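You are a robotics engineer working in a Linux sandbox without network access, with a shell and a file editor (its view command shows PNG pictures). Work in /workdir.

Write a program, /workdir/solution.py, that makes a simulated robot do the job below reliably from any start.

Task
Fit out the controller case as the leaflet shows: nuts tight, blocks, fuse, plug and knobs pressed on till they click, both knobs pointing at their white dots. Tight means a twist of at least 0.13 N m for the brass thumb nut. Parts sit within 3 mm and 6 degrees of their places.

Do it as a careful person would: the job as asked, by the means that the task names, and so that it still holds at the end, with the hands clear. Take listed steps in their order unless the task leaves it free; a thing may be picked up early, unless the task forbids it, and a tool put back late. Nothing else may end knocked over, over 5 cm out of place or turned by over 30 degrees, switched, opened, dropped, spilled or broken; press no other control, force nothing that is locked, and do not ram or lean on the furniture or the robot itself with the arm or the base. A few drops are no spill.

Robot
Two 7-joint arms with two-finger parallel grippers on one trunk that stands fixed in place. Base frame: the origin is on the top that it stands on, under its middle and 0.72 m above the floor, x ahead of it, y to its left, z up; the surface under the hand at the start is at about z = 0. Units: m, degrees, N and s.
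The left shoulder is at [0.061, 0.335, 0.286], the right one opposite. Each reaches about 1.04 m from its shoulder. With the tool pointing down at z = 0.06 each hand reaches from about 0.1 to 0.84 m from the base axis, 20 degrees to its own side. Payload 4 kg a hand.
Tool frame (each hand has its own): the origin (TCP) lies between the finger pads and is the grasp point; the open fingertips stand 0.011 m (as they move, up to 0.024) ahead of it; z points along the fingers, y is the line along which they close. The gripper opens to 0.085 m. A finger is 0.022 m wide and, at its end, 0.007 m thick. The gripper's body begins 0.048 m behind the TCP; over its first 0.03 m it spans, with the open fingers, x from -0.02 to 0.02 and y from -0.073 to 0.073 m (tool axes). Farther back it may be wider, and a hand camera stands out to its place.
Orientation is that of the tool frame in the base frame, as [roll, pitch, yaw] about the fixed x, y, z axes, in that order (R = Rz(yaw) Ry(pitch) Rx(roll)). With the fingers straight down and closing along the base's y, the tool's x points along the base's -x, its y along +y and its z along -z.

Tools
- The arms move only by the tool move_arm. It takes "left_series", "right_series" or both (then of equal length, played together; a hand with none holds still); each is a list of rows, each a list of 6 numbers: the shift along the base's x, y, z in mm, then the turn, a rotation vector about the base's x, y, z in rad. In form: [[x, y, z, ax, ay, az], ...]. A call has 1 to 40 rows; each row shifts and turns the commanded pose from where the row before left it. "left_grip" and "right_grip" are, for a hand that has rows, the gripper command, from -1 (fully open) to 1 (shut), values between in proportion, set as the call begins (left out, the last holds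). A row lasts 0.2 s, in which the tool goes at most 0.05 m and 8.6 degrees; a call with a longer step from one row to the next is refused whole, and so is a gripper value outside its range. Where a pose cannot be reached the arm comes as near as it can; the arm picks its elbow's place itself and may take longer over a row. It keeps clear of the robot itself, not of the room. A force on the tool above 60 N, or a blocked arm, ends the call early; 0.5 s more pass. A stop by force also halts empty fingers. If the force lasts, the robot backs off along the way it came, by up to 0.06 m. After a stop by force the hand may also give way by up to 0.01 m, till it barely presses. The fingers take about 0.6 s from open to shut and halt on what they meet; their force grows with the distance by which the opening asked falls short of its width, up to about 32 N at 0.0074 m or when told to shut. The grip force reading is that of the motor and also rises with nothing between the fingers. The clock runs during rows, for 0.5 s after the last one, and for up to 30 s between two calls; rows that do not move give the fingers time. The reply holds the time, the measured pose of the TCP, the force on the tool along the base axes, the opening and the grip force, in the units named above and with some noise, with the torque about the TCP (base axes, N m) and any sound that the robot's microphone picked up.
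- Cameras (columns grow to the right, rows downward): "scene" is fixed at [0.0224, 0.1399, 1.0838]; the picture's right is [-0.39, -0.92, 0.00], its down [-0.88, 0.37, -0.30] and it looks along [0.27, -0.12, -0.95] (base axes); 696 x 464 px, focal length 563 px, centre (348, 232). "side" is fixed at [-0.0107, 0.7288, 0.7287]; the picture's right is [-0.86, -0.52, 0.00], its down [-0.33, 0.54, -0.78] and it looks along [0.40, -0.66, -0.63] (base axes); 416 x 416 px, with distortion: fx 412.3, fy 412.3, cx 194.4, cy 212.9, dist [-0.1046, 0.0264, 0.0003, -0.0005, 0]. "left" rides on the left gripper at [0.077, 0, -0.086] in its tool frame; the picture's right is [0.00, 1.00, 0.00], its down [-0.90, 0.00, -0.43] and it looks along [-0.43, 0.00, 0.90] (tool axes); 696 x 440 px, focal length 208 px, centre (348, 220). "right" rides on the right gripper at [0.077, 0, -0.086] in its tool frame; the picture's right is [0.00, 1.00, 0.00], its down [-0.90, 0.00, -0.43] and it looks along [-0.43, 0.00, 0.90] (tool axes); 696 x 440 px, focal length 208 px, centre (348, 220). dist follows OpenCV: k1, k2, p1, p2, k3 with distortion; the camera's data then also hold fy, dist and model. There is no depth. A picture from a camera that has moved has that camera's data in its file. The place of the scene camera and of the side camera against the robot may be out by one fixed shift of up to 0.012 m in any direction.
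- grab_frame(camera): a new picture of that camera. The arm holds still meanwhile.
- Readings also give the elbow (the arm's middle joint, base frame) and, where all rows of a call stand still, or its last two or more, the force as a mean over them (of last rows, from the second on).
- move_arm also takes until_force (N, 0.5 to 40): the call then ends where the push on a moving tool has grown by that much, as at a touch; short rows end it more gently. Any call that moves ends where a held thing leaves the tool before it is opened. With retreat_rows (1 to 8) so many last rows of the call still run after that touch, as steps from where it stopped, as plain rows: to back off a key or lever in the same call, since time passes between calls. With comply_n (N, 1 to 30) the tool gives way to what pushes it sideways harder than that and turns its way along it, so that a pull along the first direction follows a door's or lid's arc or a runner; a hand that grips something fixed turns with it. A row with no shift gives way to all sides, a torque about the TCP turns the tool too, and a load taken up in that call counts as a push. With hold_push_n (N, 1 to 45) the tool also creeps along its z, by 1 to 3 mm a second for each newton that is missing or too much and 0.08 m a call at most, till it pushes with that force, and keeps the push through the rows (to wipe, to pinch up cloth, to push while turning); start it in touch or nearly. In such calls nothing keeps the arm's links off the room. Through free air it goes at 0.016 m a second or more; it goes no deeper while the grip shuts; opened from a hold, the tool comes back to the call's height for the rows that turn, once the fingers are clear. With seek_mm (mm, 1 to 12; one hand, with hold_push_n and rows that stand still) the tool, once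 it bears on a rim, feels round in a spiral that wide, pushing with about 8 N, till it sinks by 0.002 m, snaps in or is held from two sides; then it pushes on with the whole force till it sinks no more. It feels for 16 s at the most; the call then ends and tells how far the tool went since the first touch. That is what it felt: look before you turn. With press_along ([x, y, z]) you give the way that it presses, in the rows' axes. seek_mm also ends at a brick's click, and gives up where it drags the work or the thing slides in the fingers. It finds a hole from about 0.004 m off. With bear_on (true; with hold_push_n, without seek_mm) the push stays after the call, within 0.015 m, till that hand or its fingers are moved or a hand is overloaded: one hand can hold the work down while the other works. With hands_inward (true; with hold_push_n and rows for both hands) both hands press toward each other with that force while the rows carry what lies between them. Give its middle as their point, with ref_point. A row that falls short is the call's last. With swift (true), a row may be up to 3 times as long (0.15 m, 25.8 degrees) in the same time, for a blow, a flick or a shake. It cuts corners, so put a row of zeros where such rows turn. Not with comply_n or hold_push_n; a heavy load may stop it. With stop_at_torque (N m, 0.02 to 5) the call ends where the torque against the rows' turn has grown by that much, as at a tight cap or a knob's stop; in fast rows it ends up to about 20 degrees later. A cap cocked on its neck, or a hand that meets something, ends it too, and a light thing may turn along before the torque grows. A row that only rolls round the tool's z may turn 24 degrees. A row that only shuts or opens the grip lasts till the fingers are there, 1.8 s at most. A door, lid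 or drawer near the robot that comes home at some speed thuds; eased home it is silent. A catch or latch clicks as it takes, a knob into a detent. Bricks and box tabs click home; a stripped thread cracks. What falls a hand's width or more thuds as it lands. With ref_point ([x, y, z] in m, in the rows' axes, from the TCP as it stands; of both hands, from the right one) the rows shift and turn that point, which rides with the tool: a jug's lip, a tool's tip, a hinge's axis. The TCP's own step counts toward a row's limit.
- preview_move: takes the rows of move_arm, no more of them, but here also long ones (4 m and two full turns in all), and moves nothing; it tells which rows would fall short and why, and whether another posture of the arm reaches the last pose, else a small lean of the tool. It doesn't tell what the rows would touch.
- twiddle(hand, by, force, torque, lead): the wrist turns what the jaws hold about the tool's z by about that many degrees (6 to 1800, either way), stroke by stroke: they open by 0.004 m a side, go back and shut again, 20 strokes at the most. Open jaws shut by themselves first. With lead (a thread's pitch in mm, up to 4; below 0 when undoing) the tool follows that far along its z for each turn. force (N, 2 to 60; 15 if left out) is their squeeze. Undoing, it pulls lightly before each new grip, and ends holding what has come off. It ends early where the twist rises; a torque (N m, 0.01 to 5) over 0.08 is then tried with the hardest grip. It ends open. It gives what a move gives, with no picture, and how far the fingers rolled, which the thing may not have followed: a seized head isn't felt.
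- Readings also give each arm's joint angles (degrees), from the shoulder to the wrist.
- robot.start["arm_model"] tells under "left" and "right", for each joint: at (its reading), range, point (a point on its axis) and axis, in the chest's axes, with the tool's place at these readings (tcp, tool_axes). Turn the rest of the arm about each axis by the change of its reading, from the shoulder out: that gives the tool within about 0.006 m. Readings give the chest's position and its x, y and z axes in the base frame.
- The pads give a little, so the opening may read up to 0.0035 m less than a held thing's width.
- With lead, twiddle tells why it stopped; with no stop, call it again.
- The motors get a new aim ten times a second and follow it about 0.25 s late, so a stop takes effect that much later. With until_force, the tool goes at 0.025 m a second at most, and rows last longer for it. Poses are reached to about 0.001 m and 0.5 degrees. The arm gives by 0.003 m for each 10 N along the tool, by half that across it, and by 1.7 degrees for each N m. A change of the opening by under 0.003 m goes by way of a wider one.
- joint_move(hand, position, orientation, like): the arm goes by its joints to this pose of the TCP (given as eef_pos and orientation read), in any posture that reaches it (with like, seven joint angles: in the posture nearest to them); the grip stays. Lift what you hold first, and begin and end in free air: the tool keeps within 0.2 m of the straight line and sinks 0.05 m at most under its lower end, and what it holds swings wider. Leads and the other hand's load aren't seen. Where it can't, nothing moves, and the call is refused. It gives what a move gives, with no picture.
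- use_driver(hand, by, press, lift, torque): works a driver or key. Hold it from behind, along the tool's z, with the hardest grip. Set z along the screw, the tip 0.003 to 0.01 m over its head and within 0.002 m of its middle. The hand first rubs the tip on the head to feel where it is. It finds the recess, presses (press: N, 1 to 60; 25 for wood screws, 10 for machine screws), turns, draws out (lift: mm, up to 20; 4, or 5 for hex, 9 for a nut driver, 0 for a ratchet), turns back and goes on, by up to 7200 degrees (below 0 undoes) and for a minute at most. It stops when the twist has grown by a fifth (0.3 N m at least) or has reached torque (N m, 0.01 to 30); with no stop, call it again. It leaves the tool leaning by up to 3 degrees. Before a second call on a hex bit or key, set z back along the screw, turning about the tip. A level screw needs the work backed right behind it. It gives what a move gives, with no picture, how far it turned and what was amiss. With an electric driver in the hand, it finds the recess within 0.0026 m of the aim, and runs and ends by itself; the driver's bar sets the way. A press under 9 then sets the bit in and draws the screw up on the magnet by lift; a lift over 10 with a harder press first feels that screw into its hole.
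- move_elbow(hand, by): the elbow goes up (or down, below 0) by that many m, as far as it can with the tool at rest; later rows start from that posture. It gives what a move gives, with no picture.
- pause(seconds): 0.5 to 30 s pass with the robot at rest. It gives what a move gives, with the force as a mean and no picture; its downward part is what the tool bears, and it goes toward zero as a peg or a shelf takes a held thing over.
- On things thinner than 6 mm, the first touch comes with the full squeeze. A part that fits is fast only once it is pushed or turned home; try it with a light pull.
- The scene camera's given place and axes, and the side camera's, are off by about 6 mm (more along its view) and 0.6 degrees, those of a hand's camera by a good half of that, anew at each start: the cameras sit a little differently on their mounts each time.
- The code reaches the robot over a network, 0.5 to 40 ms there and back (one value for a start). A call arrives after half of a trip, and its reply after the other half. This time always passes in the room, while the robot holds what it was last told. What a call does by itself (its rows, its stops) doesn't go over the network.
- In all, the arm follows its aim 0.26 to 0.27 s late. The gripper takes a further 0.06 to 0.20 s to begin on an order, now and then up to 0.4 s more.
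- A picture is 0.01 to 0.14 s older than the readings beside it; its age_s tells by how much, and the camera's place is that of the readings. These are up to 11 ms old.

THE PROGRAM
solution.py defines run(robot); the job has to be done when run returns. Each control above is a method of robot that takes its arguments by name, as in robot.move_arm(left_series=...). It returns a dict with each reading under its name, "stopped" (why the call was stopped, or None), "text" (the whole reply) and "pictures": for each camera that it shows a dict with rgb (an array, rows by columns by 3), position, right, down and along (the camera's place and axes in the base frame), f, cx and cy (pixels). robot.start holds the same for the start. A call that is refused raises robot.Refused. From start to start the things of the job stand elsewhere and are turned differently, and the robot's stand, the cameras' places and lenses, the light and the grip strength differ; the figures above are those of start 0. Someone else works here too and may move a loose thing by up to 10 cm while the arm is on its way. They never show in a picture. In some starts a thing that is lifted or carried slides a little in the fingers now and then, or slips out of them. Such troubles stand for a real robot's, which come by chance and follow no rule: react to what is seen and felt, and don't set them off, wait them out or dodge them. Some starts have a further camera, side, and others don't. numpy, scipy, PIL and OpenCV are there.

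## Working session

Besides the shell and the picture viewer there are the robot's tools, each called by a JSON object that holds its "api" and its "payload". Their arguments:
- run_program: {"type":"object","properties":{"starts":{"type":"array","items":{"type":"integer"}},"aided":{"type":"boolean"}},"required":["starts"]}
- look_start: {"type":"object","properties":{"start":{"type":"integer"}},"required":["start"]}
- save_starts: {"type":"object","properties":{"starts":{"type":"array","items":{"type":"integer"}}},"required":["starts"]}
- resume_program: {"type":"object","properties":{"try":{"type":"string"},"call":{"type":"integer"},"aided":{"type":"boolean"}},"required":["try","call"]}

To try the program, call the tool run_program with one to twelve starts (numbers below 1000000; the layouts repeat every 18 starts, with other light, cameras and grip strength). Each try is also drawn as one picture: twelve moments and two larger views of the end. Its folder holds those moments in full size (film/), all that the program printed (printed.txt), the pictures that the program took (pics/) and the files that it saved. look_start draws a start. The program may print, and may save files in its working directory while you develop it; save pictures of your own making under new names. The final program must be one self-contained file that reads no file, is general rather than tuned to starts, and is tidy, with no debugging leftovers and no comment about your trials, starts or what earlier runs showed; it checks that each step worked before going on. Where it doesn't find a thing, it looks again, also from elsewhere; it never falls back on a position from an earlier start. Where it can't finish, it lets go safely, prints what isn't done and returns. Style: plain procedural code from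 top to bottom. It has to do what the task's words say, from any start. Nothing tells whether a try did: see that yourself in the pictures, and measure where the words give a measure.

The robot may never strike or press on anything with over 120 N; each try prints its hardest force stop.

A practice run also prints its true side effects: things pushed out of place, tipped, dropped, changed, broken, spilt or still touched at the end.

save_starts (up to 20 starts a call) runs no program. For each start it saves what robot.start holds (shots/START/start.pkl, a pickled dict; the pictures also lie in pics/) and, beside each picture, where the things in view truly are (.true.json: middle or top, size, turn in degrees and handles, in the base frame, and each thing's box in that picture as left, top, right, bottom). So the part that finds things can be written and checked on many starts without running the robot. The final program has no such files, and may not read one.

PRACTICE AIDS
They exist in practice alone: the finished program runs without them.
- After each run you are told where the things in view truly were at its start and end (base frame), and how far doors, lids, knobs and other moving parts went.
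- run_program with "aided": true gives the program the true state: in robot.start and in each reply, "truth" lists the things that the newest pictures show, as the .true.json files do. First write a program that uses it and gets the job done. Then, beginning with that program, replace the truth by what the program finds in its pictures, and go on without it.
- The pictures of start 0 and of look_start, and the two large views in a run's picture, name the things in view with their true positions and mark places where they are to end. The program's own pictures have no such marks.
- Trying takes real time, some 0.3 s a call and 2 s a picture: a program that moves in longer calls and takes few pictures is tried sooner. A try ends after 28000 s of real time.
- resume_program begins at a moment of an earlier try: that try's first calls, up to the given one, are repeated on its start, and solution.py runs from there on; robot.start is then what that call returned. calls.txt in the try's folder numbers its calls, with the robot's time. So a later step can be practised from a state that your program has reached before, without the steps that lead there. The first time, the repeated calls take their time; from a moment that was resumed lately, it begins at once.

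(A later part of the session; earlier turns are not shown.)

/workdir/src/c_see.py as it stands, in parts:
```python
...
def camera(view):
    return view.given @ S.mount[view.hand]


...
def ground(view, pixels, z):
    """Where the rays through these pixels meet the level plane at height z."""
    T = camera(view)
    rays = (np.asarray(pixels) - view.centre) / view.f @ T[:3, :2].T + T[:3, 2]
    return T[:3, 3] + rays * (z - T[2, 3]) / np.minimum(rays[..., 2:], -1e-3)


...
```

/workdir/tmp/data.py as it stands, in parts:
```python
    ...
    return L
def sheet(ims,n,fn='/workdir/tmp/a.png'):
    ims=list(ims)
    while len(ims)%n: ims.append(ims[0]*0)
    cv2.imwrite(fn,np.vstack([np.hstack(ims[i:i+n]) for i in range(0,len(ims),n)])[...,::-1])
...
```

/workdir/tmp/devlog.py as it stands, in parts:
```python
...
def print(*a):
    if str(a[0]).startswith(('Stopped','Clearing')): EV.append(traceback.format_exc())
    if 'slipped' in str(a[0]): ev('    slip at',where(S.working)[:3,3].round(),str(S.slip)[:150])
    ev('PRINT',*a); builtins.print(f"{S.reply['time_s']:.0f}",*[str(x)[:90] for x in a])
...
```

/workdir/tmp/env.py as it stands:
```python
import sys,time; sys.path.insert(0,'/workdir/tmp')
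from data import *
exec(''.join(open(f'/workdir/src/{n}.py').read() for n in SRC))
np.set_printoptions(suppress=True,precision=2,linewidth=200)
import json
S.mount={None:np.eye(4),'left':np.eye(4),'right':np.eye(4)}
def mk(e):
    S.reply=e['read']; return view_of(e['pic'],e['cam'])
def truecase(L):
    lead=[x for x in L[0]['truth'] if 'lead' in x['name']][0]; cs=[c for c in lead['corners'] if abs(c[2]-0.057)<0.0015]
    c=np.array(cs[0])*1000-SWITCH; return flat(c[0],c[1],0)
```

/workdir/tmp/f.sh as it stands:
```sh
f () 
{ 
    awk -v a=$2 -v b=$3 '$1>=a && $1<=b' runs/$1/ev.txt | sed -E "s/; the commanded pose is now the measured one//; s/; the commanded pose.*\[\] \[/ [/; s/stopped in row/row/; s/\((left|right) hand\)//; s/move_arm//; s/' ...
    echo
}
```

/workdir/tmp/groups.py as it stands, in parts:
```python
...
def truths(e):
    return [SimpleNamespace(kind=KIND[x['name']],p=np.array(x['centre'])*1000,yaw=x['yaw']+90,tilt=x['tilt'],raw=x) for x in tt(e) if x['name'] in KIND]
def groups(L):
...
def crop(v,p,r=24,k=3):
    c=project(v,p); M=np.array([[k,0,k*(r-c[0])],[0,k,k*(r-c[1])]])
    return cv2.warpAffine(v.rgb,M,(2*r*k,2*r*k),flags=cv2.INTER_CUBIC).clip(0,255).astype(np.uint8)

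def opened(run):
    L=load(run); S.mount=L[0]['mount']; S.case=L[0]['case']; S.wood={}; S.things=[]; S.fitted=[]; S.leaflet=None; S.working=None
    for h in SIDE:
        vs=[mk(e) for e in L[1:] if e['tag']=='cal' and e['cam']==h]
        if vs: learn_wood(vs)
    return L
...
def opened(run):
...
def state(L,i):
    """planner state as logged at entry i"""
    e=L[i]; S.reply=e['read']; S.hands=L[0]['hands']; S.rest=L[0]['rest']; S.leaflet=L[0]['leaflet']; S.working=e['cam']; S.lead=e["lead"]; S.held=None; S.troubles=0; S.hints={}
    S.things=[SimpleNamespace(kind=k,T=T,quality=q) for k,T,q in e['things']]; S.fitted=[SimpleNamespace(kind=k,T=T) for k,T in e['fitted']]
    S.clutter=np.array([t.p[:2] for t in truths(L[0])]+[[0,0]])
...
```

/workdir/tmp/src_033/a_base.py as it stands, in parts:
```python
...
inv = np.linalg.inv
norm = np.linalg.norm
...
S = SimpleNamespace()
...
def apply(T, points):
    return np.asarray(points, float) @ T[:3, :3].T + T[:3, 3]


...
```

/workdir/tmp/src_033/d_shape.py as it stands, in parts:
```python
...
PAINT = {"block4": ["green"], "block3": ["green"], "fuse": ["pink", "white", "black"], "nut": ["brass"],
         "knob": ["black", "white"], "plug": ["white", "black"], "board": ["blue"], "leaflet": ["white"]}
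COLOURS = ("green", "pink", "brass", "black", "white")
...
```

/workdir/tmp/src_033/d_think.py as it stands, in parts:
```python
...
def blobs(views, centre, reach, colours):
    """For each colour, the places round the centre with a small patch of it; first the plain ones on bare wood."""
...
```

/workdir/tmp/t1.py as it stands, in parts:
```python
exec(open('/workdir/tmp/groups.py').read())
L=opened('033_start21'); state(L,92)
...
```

```bash
cd /workdir && source tmp/f.sh && f 034_start31 1100 1890 | grep -v "plan inf" | cut -c1-140; grep -n "plug" runs/034_start31/ev.txt | head -12 | cut -c1-160
```

```text
1102 height_seen #118 0.33 knob[427, -40, 51] y0 t0 q1.58 (err [0.1, 0.3, 0.3] -1 tilt 0) off [-0.2, 0.0, 0.3]
1102 == fit plug
1114 inspect plug [111.0, 164.0, 9.0] #119+3 -> plug[125, 156, 7] y75 t90 q1.10 (err [-0.3, -0.2, -0.5] 1 tilt 90) | others: []
1114 staging plug (978, right, 0, [96.0, 172.0, 6.0], 0.0, 30)
1114 pick plug right lean 0 cost 978 w21 g41 across -15 [0.0, 0.0, 20.0]
1138 confirm #122 right lean 0 plug[124, 155, 7] y75 t90 q1.43 (err [-0.7, -0.5, -0.5] 1 tilt 90) moved [-0.4, -0.4, 0.0] 
1143 {right_grip: 1.0} -> row 1 : the held thing left the tool; [] [124.6, 156.3, 25.3] F [0.4, -0.2, -1.0] gap 12.7
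1143 shut 12.7 [124.6, 156.3, 25.3]
1144 PRINT plug: the fingers didnt close on the plug alone
1156 inspect plug [124.0, 155.0, 7.0] #123+3 -> plug[116, 161, 11] y157 t96 q0.90 (err [-0.8, -0.1, -0.7] 95 tilt 90) | others: []
1156 staging plug None
1156 staging plug None
1156 PRINT plug: no hand can take the plug where it lies
1171 inspect plug [116.0, 161.0, 11.0] #126+3 -> plug[117, 161, 13] y152 t90 q1.29 (err [0.2, 0.1, 0.5] 90 tilt 90) | others: []
1171 staging plug (1162, right, 30, [118.0, 110.0, 7.0], 0.0, 77)
1171 pick plug right lean 30 cost 1162 w18 g38 across 62 [5.9, 0.0, 22.8]
1187 confirm #129 right lean 30 plug[117, 161, 13] y151 t90 q1.41 (err [-0.0, -0.4, 0.5] 89 tilt 90) moved [-0.2, -0.5, 0.0] 
1192 shut 18.4 [130.3, 152.6, 29.4]
1202 {until_force: 3} -> row 7 : the force on the tool changed [] [117.8, 110.4, 30.9] F [-0.5, -0.2, 0.8] gap 18.4
1214 inspect plug [119.0, 110.0, 8.0] #130+3 -> plug[119, 110, 9] y167 t90 q1.46 (err [0.2, 0.2, 0.3] 88 tilt 90) | others: []
1214 staging plug (401, right, 45, [118.0, 110.0, 9.0], 1.0, -161)
1214 pick plug right lean 45 cost 401 w21 g41 across -26 [0.2, 0.0, 26.5]
1227 confirm #133 right lean 45 plug[120, 112, 9] y165 t90 q0.81 (err [1.3, 2.1, 0.3] 86 tilt 90) moved [1.1, 1.9, 0.0] 
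1227 PRINT plug: the plug isnt where it was
1240 inspect plug [119.0, 110.0, 9.0] #134+3 -> plug[119, 110, 9] y173 t91 q1.31 (err [0.2, 0.1, -0.5] 94 tilt 90) | others: []
1240 staging plug (409, right, 45, [118.0, 110.0, 9.0], 1.0, -160)
1240 pick plug right lean 45 cost 409 w21 g41 across -25 [0.3, 0.0, 26.6]
1252 confirm #137 right lean 45 plug[119, 110, 9] y171 t91 q0.84 (err [-0.0, -0.3, -0.5] 92 tilt 90) moved [-0.2, -0.4, 0.0] 
1257 shut 2.0 [128.9, 127.2, 29.4]
1258 PRINT plug: the fingers didnt close on the plug alone
1270 inspect plug [119.0, 110.0, 9.0] #138+3 -> plug[115, 103, 10] y-167 t92 q1.33 (err [-0.2, -0.2, 0.1] 95 tilt 90) | others: []
1270 staging plug (1097, right, 15, [118.0, 110.0, 7.0], -0.0, 51)
1270 pick plug right lean 15 cost 1097 w18 g38 across 99 [7.7, 0.0, 21.1]
1285 confirm #141 right lean 15 plug[115, 102, 10] y-168 t92 q1.58 (err [0.1, -0.6, 0.1] 94 tilt 90) moved [0.3, -0.4, 0.0] 
1289 shut 18.6 [127.6, 104.0, 28.4]
1300 {until_force: 3} -> row 7 : the force on the tool changed [] [122.4, 106.5, 28.7] F [1.2, 0.0, 0.5] gap 18.0
1313 inspect plug [118.0, 110.0, 7.0] #142+3 -> plug[121, 104, 7] y74 t90 q1.24 (err [0.4, 0.4, -0.5] 0 tilt 90) | others: []
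1313 staging plug (473, right, 45, [118.0, 110.0, 9.0], 1.0, -167)
1313 pick plug right lean 45 cost 473 w21 g41 across -31 [-2.7, 0.0, 32.1]
1327 confirm #145 right lean 45 plug[121, 104, 7] y73 t90 q0.95 (err [-0.2, -0.3, -0.5] -1 tilt 90) moved [-0.7, -0.7, 0.0] 
1332 shut 1.6 [133.3, 123.9, 27.6]
1333 PRINT plug: the fingers didnt close on the plug alone
1346 inspect plug [121.0, 104.0, 7.0] #146+3 -> plug[111, 100, 10] y-170 t92 q1.32 (err [-0.4, 0.2, -0.5] 97 tilt 90) | others: []
1346 staging plug (1130, right, 15, [118.0, 110.0, 7.0], 0.0, 45)
1346 pick plug right lean 15 cost 1130 w18 g38 across 94 [7.6, 0.0, 21.4]
1364 confirm #149 right lean 15 plug[111, 100, 10] y-171 t92 q1.61 (err [0.4, 0.1, -0.5] 96 tilt 90) moved [0.8, -0.1, 0.0] 
1368 shut 17.5 [123.8, 100.9, 28.7]
1379 {until_force: 3} -> row 7 : the force on the tool changed [] [122.5, 105.8, 29.7] F [0.0, 0.2, 1.7] gap 17.5
1392 inspect plug [118.0, 110.0, 8.0] #150+3 -> plug[118, 102, 7] y76 t90 q1.30 (err [0.4, 0.3, -0.5] -1 tilt 90) | others: []
1392 staging plug (429, right, 45, [118.0, 110.0, 9.0], 1.0, -166)
1392 pick plug right lean 45 cost 429 w21 g41 across -29 [-0.6, 0.0, 29.9]
1405 confirm #153 right lean 45 plug[119, 102, 7] y75 t90 q0.92 (err [0.6, 0.1, -0.5] -2 tilt 90) moved [0.2, -0.2, 0.0] 
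1409 shut 1.5 [129.6, 120.9, 27.2]
1410 PRINT plug: the fingers didnt close on the plug alone
1424 inspect plug [119.0, 102.0, 7.0] #154+3 -> plug[112, 94, 7] y97 t90 q1.14 (err [0.1, -0.2, -0.5] 0 tilt 90) | others: []
1424 staging plug (983, right, 0, [118.0, 110.0, 6.0], -0.0, 46)
1424 pick plug right lean 0 cost 983 w18 g38 across 97 [0.0, 0.0, 20.0]
1445 confirm #157 right lean 0 plug[113, 94, 7] y95 t90 q1.48 (err [0.8, -0.1, -0.5] -2 tilt 90) moved [0.7, 0.1, 0.0] 
1450 shut 18.1 [112.2, 94.3, 26.9]
1460 {until_force: 3} -> row 8 : the force on the tool changed [] [117.3, 110.0, 26.3] F [0.4, -0.5, 0.9] gap 18.1
1473 inspect plug [118.0, 110.0, 6.0] #158+3 -> plug[118, 106, 7] y83 t90 q1.21 (err [0.3, 0.1, -0.5] 1 tilt 90) | others: []
1473 staging plug (524, right, 45, [118.0, 110.0, 9.0], 1.0, -159)
1473 pick plug right lean 45 cost 524 w21 g41 across -22 [1.5, 0.0, 27.8]
1486 confirm #161 right lean 45 plug[118, 106, 7] y82 t90 q0.95 (err [0.2, -0.4, -0.5] 0 tilt 90) moved [-0.1, -0.5, 0.0] 
1490 shut 1.9 [125.0, 124.0, 29.6]
1492 PRINT plug: the fingers didnt close on the plug alone
1506 inspect plug [118.0, 106.0, 7.0] #162+3 -> plug[113, 100, 7] y105 t90 q1.16 (err [-0.3, -0.0, -0.5] 1 tilt 90) | others: []
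1506 staging plug (1079, right, 0, [118.0, 110.0, 6.0], 0.0, 56)
1506 pick plug right lean 0 cost 1079 w21 g41 across 15 [8.0, 0.0, 20.0]
1526 confirm #165 right lean 0 plug[113, 99, 7] y104 t90 q1.60 (err [-0.3, -0.7, -0.5] 0 tilt 90) moved [-0.1, -0.7, 0.0] 
1531 shut 21.3 [115.6, 91.3, 25.9]
1541 {until_force: 3} -> row 8 : the force on the tool changed [] [114.1, 103.0, 25.8] F [-0.9, 0.7, 0.9] gap 21.3
1552 inspect plug [119.0, 110.0, 6.0] #166+3 -> plug[119, 109, 7] y85 t90 q1.22 (err [-0.3, -0.3, -0.5] -1 tilt 90) | others: []
1552 staging plug (936, right, 0, [118.0, 110.0, 6.0], 0.0, 40)
1552 pick plug right lean 0 cost 936 w18 g38 across 85 [0.0, 0.0, 20.0]
1566 confirm #169 right lean 0 plug[119, 108, 7] y85 t90 q1.45 (err [-0.0, -0.5, -0.5] -1 tilt 90) moved [0.3, -0.2, 0.0] 
1571 shut 18.0 [119.6, 108.5, 26.2]
1580 {until_force: 3} -> row 8 : the force on the tool changed [] [118.6, 109.5, 26.1] F [1.1, 0.1, 0.0] gap 18.0
1593 inspect plug [118.0, 110.0, 6.0] #170+3 -> plug[121, 103, 7] y88 t90 q1.28 (err [0.6, -0.2, -0.5] 0 tilt 90) | others: []
1593 staging plug (937, right, 0, [118.0, 110.0, 7.0], 0.0, 41)
1593 pick plug right lean 0 cost 937 w18 g38 across 88 [0.0, 0.0, 20.0]
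1604 confirm #173 right lean 0 plug[121, 102, 7] y88 t90 q1.46 (err [0.9, -0.7, -0.5] -0 tilt 90) moved [0.3, -0.5, 0.0] 
1609 shut 18.0 [120.6, 102.2, 27.3]
1619 {until_force: 3} -> row 8 : the force on the tool changed [] [117.5, 109.6, 27.2] F [-0.4, 1.1, -0.2] gap 18.0
1632 inspect plug [118.0, 109.0, 6.0] #174+3 -> plug[122, 103, 7] y87 t90 q1.31 (err [-0.4, -0.1, -0.5] -0 tilt 90) | others: []
1632 staging plug (1042, right, 15, [118.0, 110.0, 6.0], 0.0, 40)
1632 pick plug right lean 15 cost 1042 w18 g38 across -93 [-2.0, 0.0, 22.3]
1651 confirm #177 right lean 15 plug[122, 103, 7] y85 t90 q1.39 (err [-0.5, -0.1, -0.5] -2 tilt 90) moved [-0.1, 0.0, 0.0] 
1656 shut 18.0 [116.9, 103.1, 29.2]
1665 {until_force: 3} -> row 8 : the force on the tool changed [] [115.3, 113.7, 29.0] F [0.6, -0.1, 1.0] gap 18.0
1671 joint_move {} -> None [heard: thud] [143.8, 178.8, 128.1] F [-0.9, -0.1, 0.3] gap 27.4
1678 inspect plug [118.0, 110.0, 6.0] #178+3 -> None | others: []
1693 inspect plug [132.0, 221.0, 7.0] #181+3 -> plug[131, 220, 7] y40 t90 q1.11 (err [-0.6, 0.3, -0.5] -1 tilt 90) | others: []
1693 staging plug (1160, right, 15, [128.0, 217.0, 7.0], -0.0, 12)
1693 pick plug right lean 15 cost 1160 w18 g38 across -125 [2.0, 0.0, 22.3]
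1710 confirm #184 right lean 15 plug[132, 220, 7] y41 t90 q1.22 (err [-0.3, 0.4, -0.5] 0 tilt 90) moved [0.3, 0.2, 0.0] 
1714 shut 18.3 [134.1, 219.1, 28.0]
1725 {until_force: 3} -> row 8 : the force on the tool changed [] [129.1, 213.9, 27.4] F [0.0, 0.1, 0.6] gap 18.0
1740 inspect plug [129.0, 217.0, 6.0] #185+3 -> plug[129, 213, 7] y36 t90 q1.08 (err [-0.3, -0.3, -0.5] 0 tilt 90) | others: []
1740 staging plug (408, right, 45, [130.0, 214.0, 9.0], 1.0, -205)
1740 pick plug right lean 45 cost 408 w21 g41 across -69 [0.8, 0.0, 28.5]
1752 confirm #188 right lean 45 plug[129, 213, 7] y35 t90 q1.11 (err [-0.4, -0.5, -0.5] -1 tilt 90) moved [-0.1, -0.2, 0.0] 
1757 shut 1.6 [148.6, 219.8, 27.4]
1759 PRINT plug: the fingers didnt close on the plug alone
1774 inspect plug [129.0, 213.0, 7.0] #189+3 -> plug[123, 213, 9] y139 t89 q1.26 (err [-0.1, -0.0, 0.8] 85 tilt 90) | others: []
1774 staging plug (1111, right, 15, [127.0, 218.0, 7.0], -0.0, 7)
1774 pick plug right lean 15 cost 1111 w18 g38 across -126 [-7.3, 0.0, 22.5]
1785 confirm #192 right lean 15 plug[124, 213, 9] y137 t89 q1.29 (err [0.5, -0.3, 0.8] 83 tilt 90) moved [0.7, -0.2, 0.0] 
1790 shut 18.0 [134.6, 204.4, 28.1]
1800 {until_force: 3} -> row 6 : the force on the tool changed [] [128.5, 208.4, 31.3] F [-0.3, -0.5, 0.5] gap 18.0
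1815 inspect plug [127.0, 218.0, 10.0] #193+3 -> plug[125, 212, 7] y39 t90 q1.08 (err [-0.7, 0.1, -0.5] 0 tilt 90) | others: []
1815 staging plug (469, right, 45, [129.0, 216.0, 9.0], 1.0, -202)
1815 pick plug right lean 45 cost 469 w21 g41 across -66 [0.8, 0.0, 28.5]
1826 confirm #196 right lean 45 plug[126, 212, 7] y38 t90 q1.07 (err [-0.5, -0.2, -0.5] -1 tilt 90) moved [0.2, -0.2, 0.0] 
1831 shut 1.6 [143.9, 219.2, 27.6]
1832 PRINT plug: the fingers didnt close on the plug alone
1846 inspect plug [126.0, 212.0, 7.0] #197+3 -> plug[119, 208, 9] y155 t91 q1.21 (err [-0.0, 0.0, 0.8] 96 tilt 90) | others: []
1846 staging plug (1020, right, 15, [115.0, 204.0, 7.0], 0.0, 16)
1846 pick plug right lean 15 cost 1020 w18 g38 across -121 [-1.6, 0.0, 20.5]
1859 confirm #200 right lean 15 plug[119, 208, 9] y153 t91 q1.25 (err [0.2, -0.1, 0.8] 94 tilt 90) moved [0.3, -0.2, 0.0] 
1864 shut 17.8 [125.1, 204.1, 28.0]
1874 {until_force: 3} -> row 7 : the force on the tool changed [] [114.9, 201.9, 28.9] F [1.2, -0.4, 0.2] gap 17.8
1878 PRINT Stopped because the plug couldnt be fitted. Not fitted: plug.

60:686 inspect plug [497.0, 181.0, 9.0] #60+3 -> plug[495, 178, 9] y-82 t0 q1.46 (err [-0.6, 0.3, 0.0] 0 tilt 0) | others: []
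61:686 staging plug (-50, 'right', 0, [315.0, 279.0, 9.0], 1.0, -29)
62:686 pick plug right lean 0 cost -50 w21 g41 across 8 [0.0, 0.0, 22.0]
63:698 confirm #63 right lean 0 plug[496, 178, 9] y-80 t0 q1.49 (err [-0.5, 0.0, 0.0] 2 tilt 0) moved [0.2, -0.3, 0.0] 
69:739 inspect plug [315.0, 279.0, 9.0] #67+3 -> plug[307, 282, 9] y-5 t0 q1.35 (err [0.0, 0.1, 0.0] 0 tilt 0) | others: []
70:739 staging plug (-51, 'right', 0, [111.0, 163.0, 9.0], 1.0, 63)
71:739 pick plug right lean 0 cost -51 w21 g41 across 85 [-0.0, 0.0, 22.0]
72:747 confirm #70 right lean 0 plug[307, 282, 9] y-5 t0 q1.36 (err [-0.3, 0.1, 0.0] 0 tilt 0) moved [-0.4, -0.1, 0.0] 
133:1102 == fit plug
134:1114 inspect plug [111.0, 164.0, 9.0] #119+3 -> plug[125, 156, 7] y75 t90 q1.10 (err [-0.3, -0.2, -0.5] 1 tilt 90) | others: []
136:1114 staging plug (978, 'right', 0, [96.0, 172.0, 6.0], 0.0, 30)
137:1114 pick plug right lean 0 cost 978 w21 g41 across -15 [0.0, 0.0, 20.0]
```

```bash
cd /workdir && for r in runs/033_start* runs/034_start*; do echo "$r: $(grep -E '== fit|staging|inspect plug' $r/ev.txt | sed -E 's/^[0-9]+ //; s/== fit (.....?).*/\1/; s/inspect plug.*-> plug(\[[^]]*\] y[-0-9]+ t[0-9]+).*/P\1/; s/staging (plug|nut|knob|fuse|block.) \(([-0-9]+), .(l|r)[a-z]*., ([0-9]+), (\[[^]]*\]).*/{\1 \2 \3\4 \5}/; s/== fit //; s/\.0//g; s/, /,/g' | head -26 | tr '\n' ' ' | cut -c1-420)"; done
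```

```text
runs/033_start20: board nut nut nut block block block fuse knob knob plug P[491,163,9] y84 t0 
runs/033_start21: board nut nut nut block block block fuse knob {knob 1731 l45 [475,190,8]} {knob 1471 l0 [475,190,7]} {knob 1472 l0 [475,190,8]} {knob 1448 l0 [475,190,7]} {knob 1480 l0 [475,190,7]} {knob 1456 l0 [475,190,7]} {knob 1473 l0 [475,190,8]} {knob 1469 l0 [475,190,7]} {knob 1468 l0 [475,190,8]} {knob 1462 l0 [475,190,8]} {knob 1469 l0 [475,190,7]} {knob 1465 l0 [475,190,7]} {knob 1483 l0 [475,190,8]} {knob 1482 l0 [475,190
runs/033_start22: board nut nut nut {nut 8 r15 [355,190,7]} block block block fuse knob knob plug P[462,150,9] y-170 t0 {plug 84 l0 [433,198,9]} P[443,186,9] y-149 t0 P[447,179,9] y-152 t0 P[450,171,9] y-157 t0 P[453,164,9] y-159 t0 
runs/033_start23: board nut nut nut {nut 71 r15 [315,190,7]} block block block fuse knob knob plug P[464,165,9] y-130 t0 
runs/033_start24: board nut nut nut block block block fuse knob knob plug inspect plug [2,-311,9] #98+1 -> None | others: [] P[461,137,9] y-129 t0 P[448,164,9] y-90 t0 
runs/033_start27: 
runs/033_start29: board nut nut nut {nut 232 r45 [135,190,8]} block block block fuse knob knob plug P[361,145,9] y-119 t0 
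runs/033_start30: board nut nut nut block block block fuse knob knob plug P[466,137,9] y144 t0 {plug 156 l15 [442,182,9]} P[443,181,9] y159 t0 
runs/034_start19: board nut nut nut block block block {block4 10007 r15 [569,-294,10]} P[663,-211,9] y73 t0 {plug -37 r0 [595,-205,9]} fuse {fuse 145 r45 [866,-562,11]} knob knob plug P[595,-206,11] y88 t19 
runs/034_start25: board nut nut {nut 9943 r0 [355,250,7]} inspect plug [443,-257,9] #36+3 -> None | others: [] P[456,183,7] y-81 t90 {plug -41 r0 [124,175,6]} nut {nut 8 r15 [375,190,8]} block block block {block4 160 r15 [315,190,11]} fuse knob knob plug P[119,174,11] y-22 t91 {plug 1126 r15 [122,177,7]} P[120,175,8] y-167 t93 {plug 423 l45 [334,223,9]} P[331,229,9] y177 t0 
runs/034_start28: board nut {nut 132 r45 [245,190,8]} nut {nut 14 r15 [285,210,7]} nut block block {block3 9959 r0 [245,190,10]} inspect plug [21,-203,9] #75+3 -> None | others: [] P[430,153,9] y-25 t0 {plug 98 r0 [262,259,9]} block fuse knob knob plug P[263,260,9] y25 t0 
runs/034_start31: board nut nut nut block {block4 10009 r15 [295,190,10]} P[495,178,9] y-82 t0 {plug -50 r0 [315,279,9]} {block4 10017 r15 [435,190,10]} P[307,282,9] y-5 t0 {plug -51 r0 [111,163,9]} {block4 235 r30 [435,190,10]} block block fuse knob knob plug P[125,156,7] y75 t90 {plug 978 r0 [96,172,6]} P[116,161,11] y157 t96 staging plug None staging plug None P[117,161,13] y152 t90 {plug 1162 r30 [118,110,7]} P[119,110,9] y167 t90
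runs/034_start33: board nut nut nut block block block {block4 88 l15 [265,-60,11]} fuse knob knob {knob 9961 r0 [325,-60,9]} P[443,-63,9] y72 t0 {plug -53 r0 [397,-13,9]} plug P[397,-14,10] y90 t6 
runs/034_start34: board nut nut {nut 32 r15 [215,190,7]} nut block block block fuse knob knob plug P[392,214,9] y-142 t0 
runs/034_start35: board nut nut nut block block block fuse knob staging knob None staging knob None staging knob None staging knob None staging knob None staging knob None staging knob None staging knob None staging knob None staging knob None staging knob None staging knob None staging knob None staging knob None staging knob None staging knob None staging knob None 
runs/034_start45: board nut nut nut block block block fuse {fuse 461 r45 [315,-470,11]} knob knob plug P[484,-178,9] y-3 t0 {plug 159 r15 [463,-126,9]} P[463,-127,9] y12 t0 
```

```bash
cd /workdir && export OMP_NUM_THREADS=1 OPENBLAS_NUM_THREADS=1 && cat > tmp/t2.py <<'E'
exec(open('/workdir/tmp/groups.py').read())
L=opened('034_start31'); ims=[]
for i in (60,64,67,71,119,120,122,142,143,145,146,188):
    v=mk(L[i]); t=[t for t in truths(L[i]) if t.kind=='plug']
    p=t[0].p if t else np.array([340,150,10.])
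    if i in(60,64,67,71): p=np.array([350,160,10.]); im=crop(v,p,r=140,k=1)
    else: im=crop(v,p,r=70,k=2)
    cv2.putText(im,str(i),(4,16),0,.6,(255,0,255),2); ims.append(im)
cv2.imwrite('tmp/a.png',np.vstack([np.hstack(ims[i:i+4]) for i in (0,4,8)])[...,::-1])
E
python tmp/t2.py
```

```text
cal 034_start31 [394.98   9.96] -0.05
```

View /workdir/tmp/a.png

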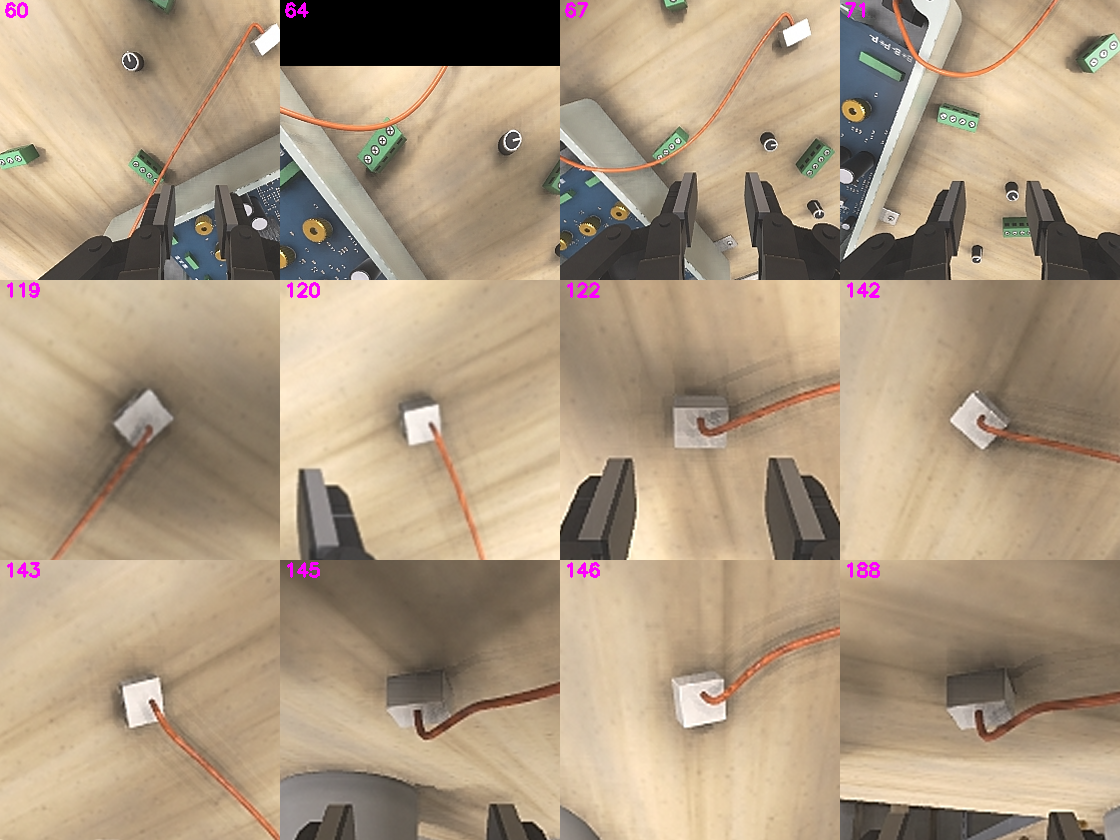

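```bash
cd /workdir && export OMP_NUM_THREADS=1 OPENBLAS_NUM_THREADS=1 && source tmp/f.sh && f 034_start33 1000 1128 | grep -E "inspect|survey|== fit" ; cat > tmp/t2.py <<'E'
exec(open('/workdir/tmp/groups.py').read())
L=opened('034_start33'); ims=[]
for i in (118,119,120,121):
    v=mk(L[i]); im=v.rgb.clip(0,255).astype(np.uint8).copy(); print(i,camera(v)[:3,3].round(),camera(v)[:3,2].round(2))
    cv2.putText(im,str(i),(4,16),0,.6,(255,0,255),2); ims.append(im)
cv2.imwrite('tmp/a.png',np.vstack([np.hstack(ims[i:i+2]) for i in (0,2)])[...,::-1])
E
python tmp/t2.py; grep -n -B3 -A3 "force on the tool passed" runs/034_start33/calls.txt | cut -c1-260 | head -20
```

```text
1002 inspect knob [-3.0, -54.0, 9.0] #96+3 -> None | others: []
1023 inspect knob [612.0, -558.0, 9.0] #99+3 -> None | others: []
1050 inspect knob [741.0, 111.0, 9.0] #102+3 -> None | others: []
1081 survey 7 leaflet [527.0, -229.0]
1100 inspect knob [75.0, 273.0, 9.0] #112+3 -> None | others: []
1128 inspect knob [-3.0, -54.0, 9.0] #115+3 -> None | others: []
cal 034_start33 [ 345.04 -239.8 ] 0.03
118 [673. 175. 212.] [-0.22 -0.37 -0.9 ]
119 [725. 222. 211.] [-0.33 -0.19 -0.92]
120 [722.  59. 214.] [-0.36  0.21 -0.91]
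121 [ 667. -607.  222.] [-0.37  0.22 -0.9 ]
```

View /workdir/tmp/a.png

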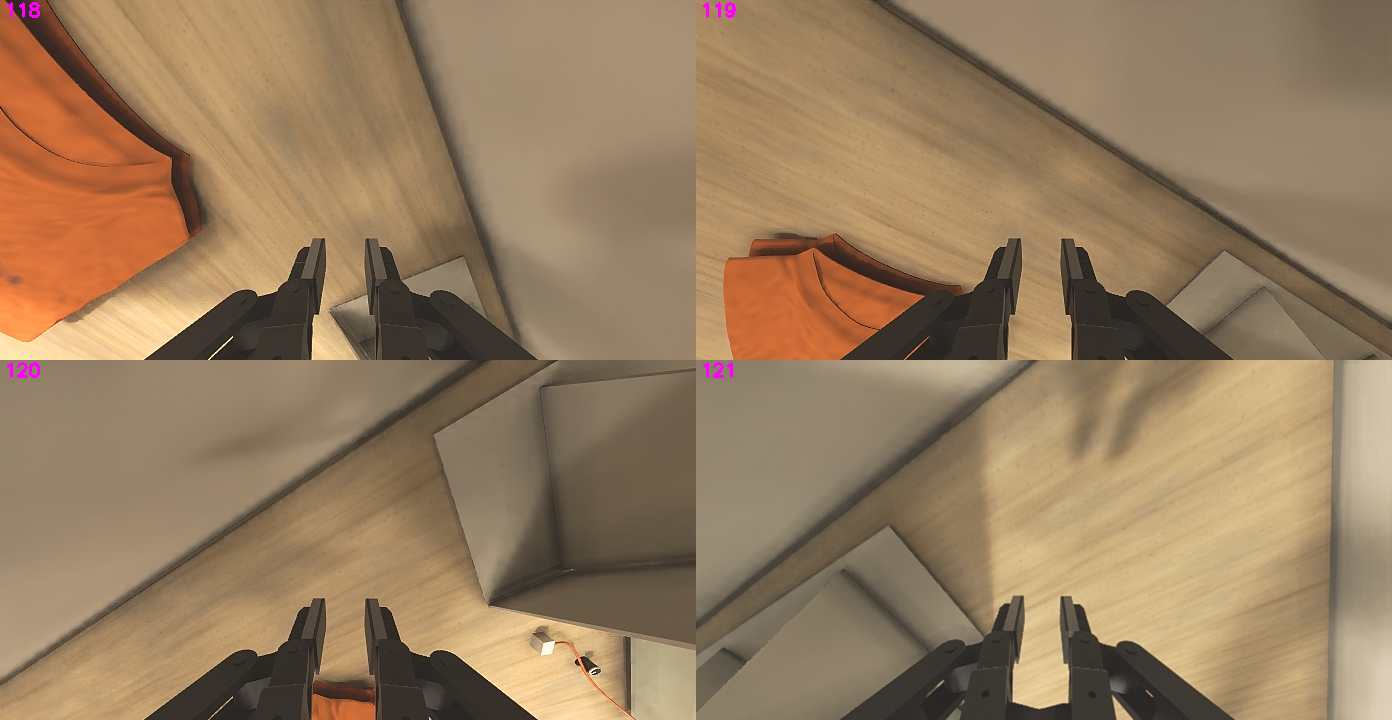

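```bash
cd /workdir && export OMP_NUM_THREADS=1 OPENBLAS_NUM_THREADS=1 && cat > tmp/t2.py <<'E'
exec(open('/workdir/tmp/groups.py').read())
L=opened('034_start33')
for i,px in ((118,[(410,40),(470,210),(510,325)]),(119,[(920-696,28),(1200-696,205),(1370-696,320)]),(120,[(30,660-360),(300,510-360),(500,385-360)]),(121,[(720-696,605-360),(1000-696,385-360)]),(121,[(1335-696,380-360),(1332-696,700-360)])):
    print(i,apply(inv(S.case),ground(mk(L[i]),px,0)).round()[:,:2].tolist())
E
python tmp/t2.py
cat > tmp/t_hint.py <<'E'
exec(open('/workdir/tmp/groups.py').read())
for run in sys.argv[1:]:
    L=opened(run); n=next(i for i,e in enumerate(L) if e['tag'].startswith('side'))
    cal=[e for e in L[1:n] if e['tag']=='cal'][::3]; vs=[mk(e) for e in cal+[e for e in L[1:n] if e['tag']=='survey']]
    state(L,n); S.fitted=[]
    tr={}
    for e in L[:n]:
        for t in truths(e):
            if not any(norm(t.p-o.p)<10 for o in tr.get(t.kind,[])): tr.setdefault(t.kind,[]).append(t)
    out=[]
    for colour,places in zip(COLOURS,blobs(vs,S.case[:3,3],540,COLOURS)):
        ts=[t for k in tr if PAINT[k][0]==colour for t in tr[k]]
        rk=[next((i for i,p in enumerate(places) if norm((p-t.p)[:2])<20),-1) for t in ts]
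        bad=[apply(inv(S.case),p)[:2].round().astype(int).tolist() for p in places[:max(rk+[0])+1][:8] if all(norm((p-t.p)[:2])>=20 for t in ts)]
        out.append(f"{colour}{sorted(rk)}"+(str(bad).replace(' ','') if bad else ''))
    print(run[-7:],' '.join(out),flush=True)
E
(python tmp/t_hint.py 033_start{20,21,22,23,24,29,30} 034_start45 | grep -v ^cal > tmp/p1.txt & python tmp/t_hint.py 034_start{34,35,33,19,25,31,28} | grep -v ^cal > tmp/p2.txt; wait); cat tmp/p1.txt tmp/p2.txt; sed -n 1,75p src/d_shape.py | grep -n -A28 "^def hue"
```

```text
118 [[399.0, 440.0], [400.0, 270.0], [400.0, 56.0]]
119 [[400.0, 584.0], [401.0, 279.0], [394.0, -54.0]]
120 [[404.0, 790.0], [381.0, 351.0], [379.0, 158.0]]
121 [[402.0, 67.0], [401.0, -369.0]]
121 [[269.0, -605.0], [-188.0, -611.0]]
start20 green[0, 1, 2] pink[0] brass[0, 1, 2] black[0, 1] white[0]
start21 green[0, 1, 2] pink[0] brass[0, 1, 2] black[0, 1] white[1][[-195,-384]]
start22 green[0, 1, 2] pink[0] brass[0, 1, 2] black[0, 1] white[0]
start23 green[0, 1, 2] pink[0] brass[0, 1, 2] black[0, 1] white[1][[-75,-384]]
start24 green[0, 1, 2] pink[0] brass[0, 1, 2] black[0, 1] white[2][[-78,-351],[-18,243]]
start29 green[0, 1, 2] pink[0] brass[0, 1, 2] black[1, 3][[396,-297],[-87,189]] white[2][[-195,-180],[9,237]]
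start30 green[0, 1, 2] pink[0] brass[0, 1, 2] black[0, 1] white[3][[-111,-303],[3,330],[6,282]]
start45 green[0, 1, 2] pink[0] brass[0, 1, 2] black[0, 5][[-387,235],[-433,-539],[-69,333],[-442,-521]] white[5][[174,261],[111,174],[-180,255],[-180,-87],[-141,183]]
start34 green[0, 1, 2] pink[0] brass[0, 1, 2] black[0, 1] white[0]
start35 green[0, 1, 2] pink[0] brass[0, 1, 2] black[0, 6][[72,-375],[78,306],[-342,186],[-24,-384],[-66,306]] white[1][[-99,-162]]
start33 green[0, 1, 2] pink[0] brass[0, 1, 2] black[0, 12][[-45,-504],[24,-462],[-348,186],[267,-318],[396,351],[396,390],[396,423]] white[0]
start19 green[0, 1, 2] pink[0] brass[0, 1, 2] black[-1, 0] white[2][[40,-325],[117,290]]
start25 green[0, 1, 2] pink[0] brass[0, 1, 2] black[0, 1] white[1][[48,-267]]
start31 green[0, 1, 2] pink[0] brass[0, 1, 2] black[0, 1] white[0]
start28 green[0, 2, 3] pink[0] brass[0, 1, 2] black[0, 1] white[1][[-324,-213]]
```

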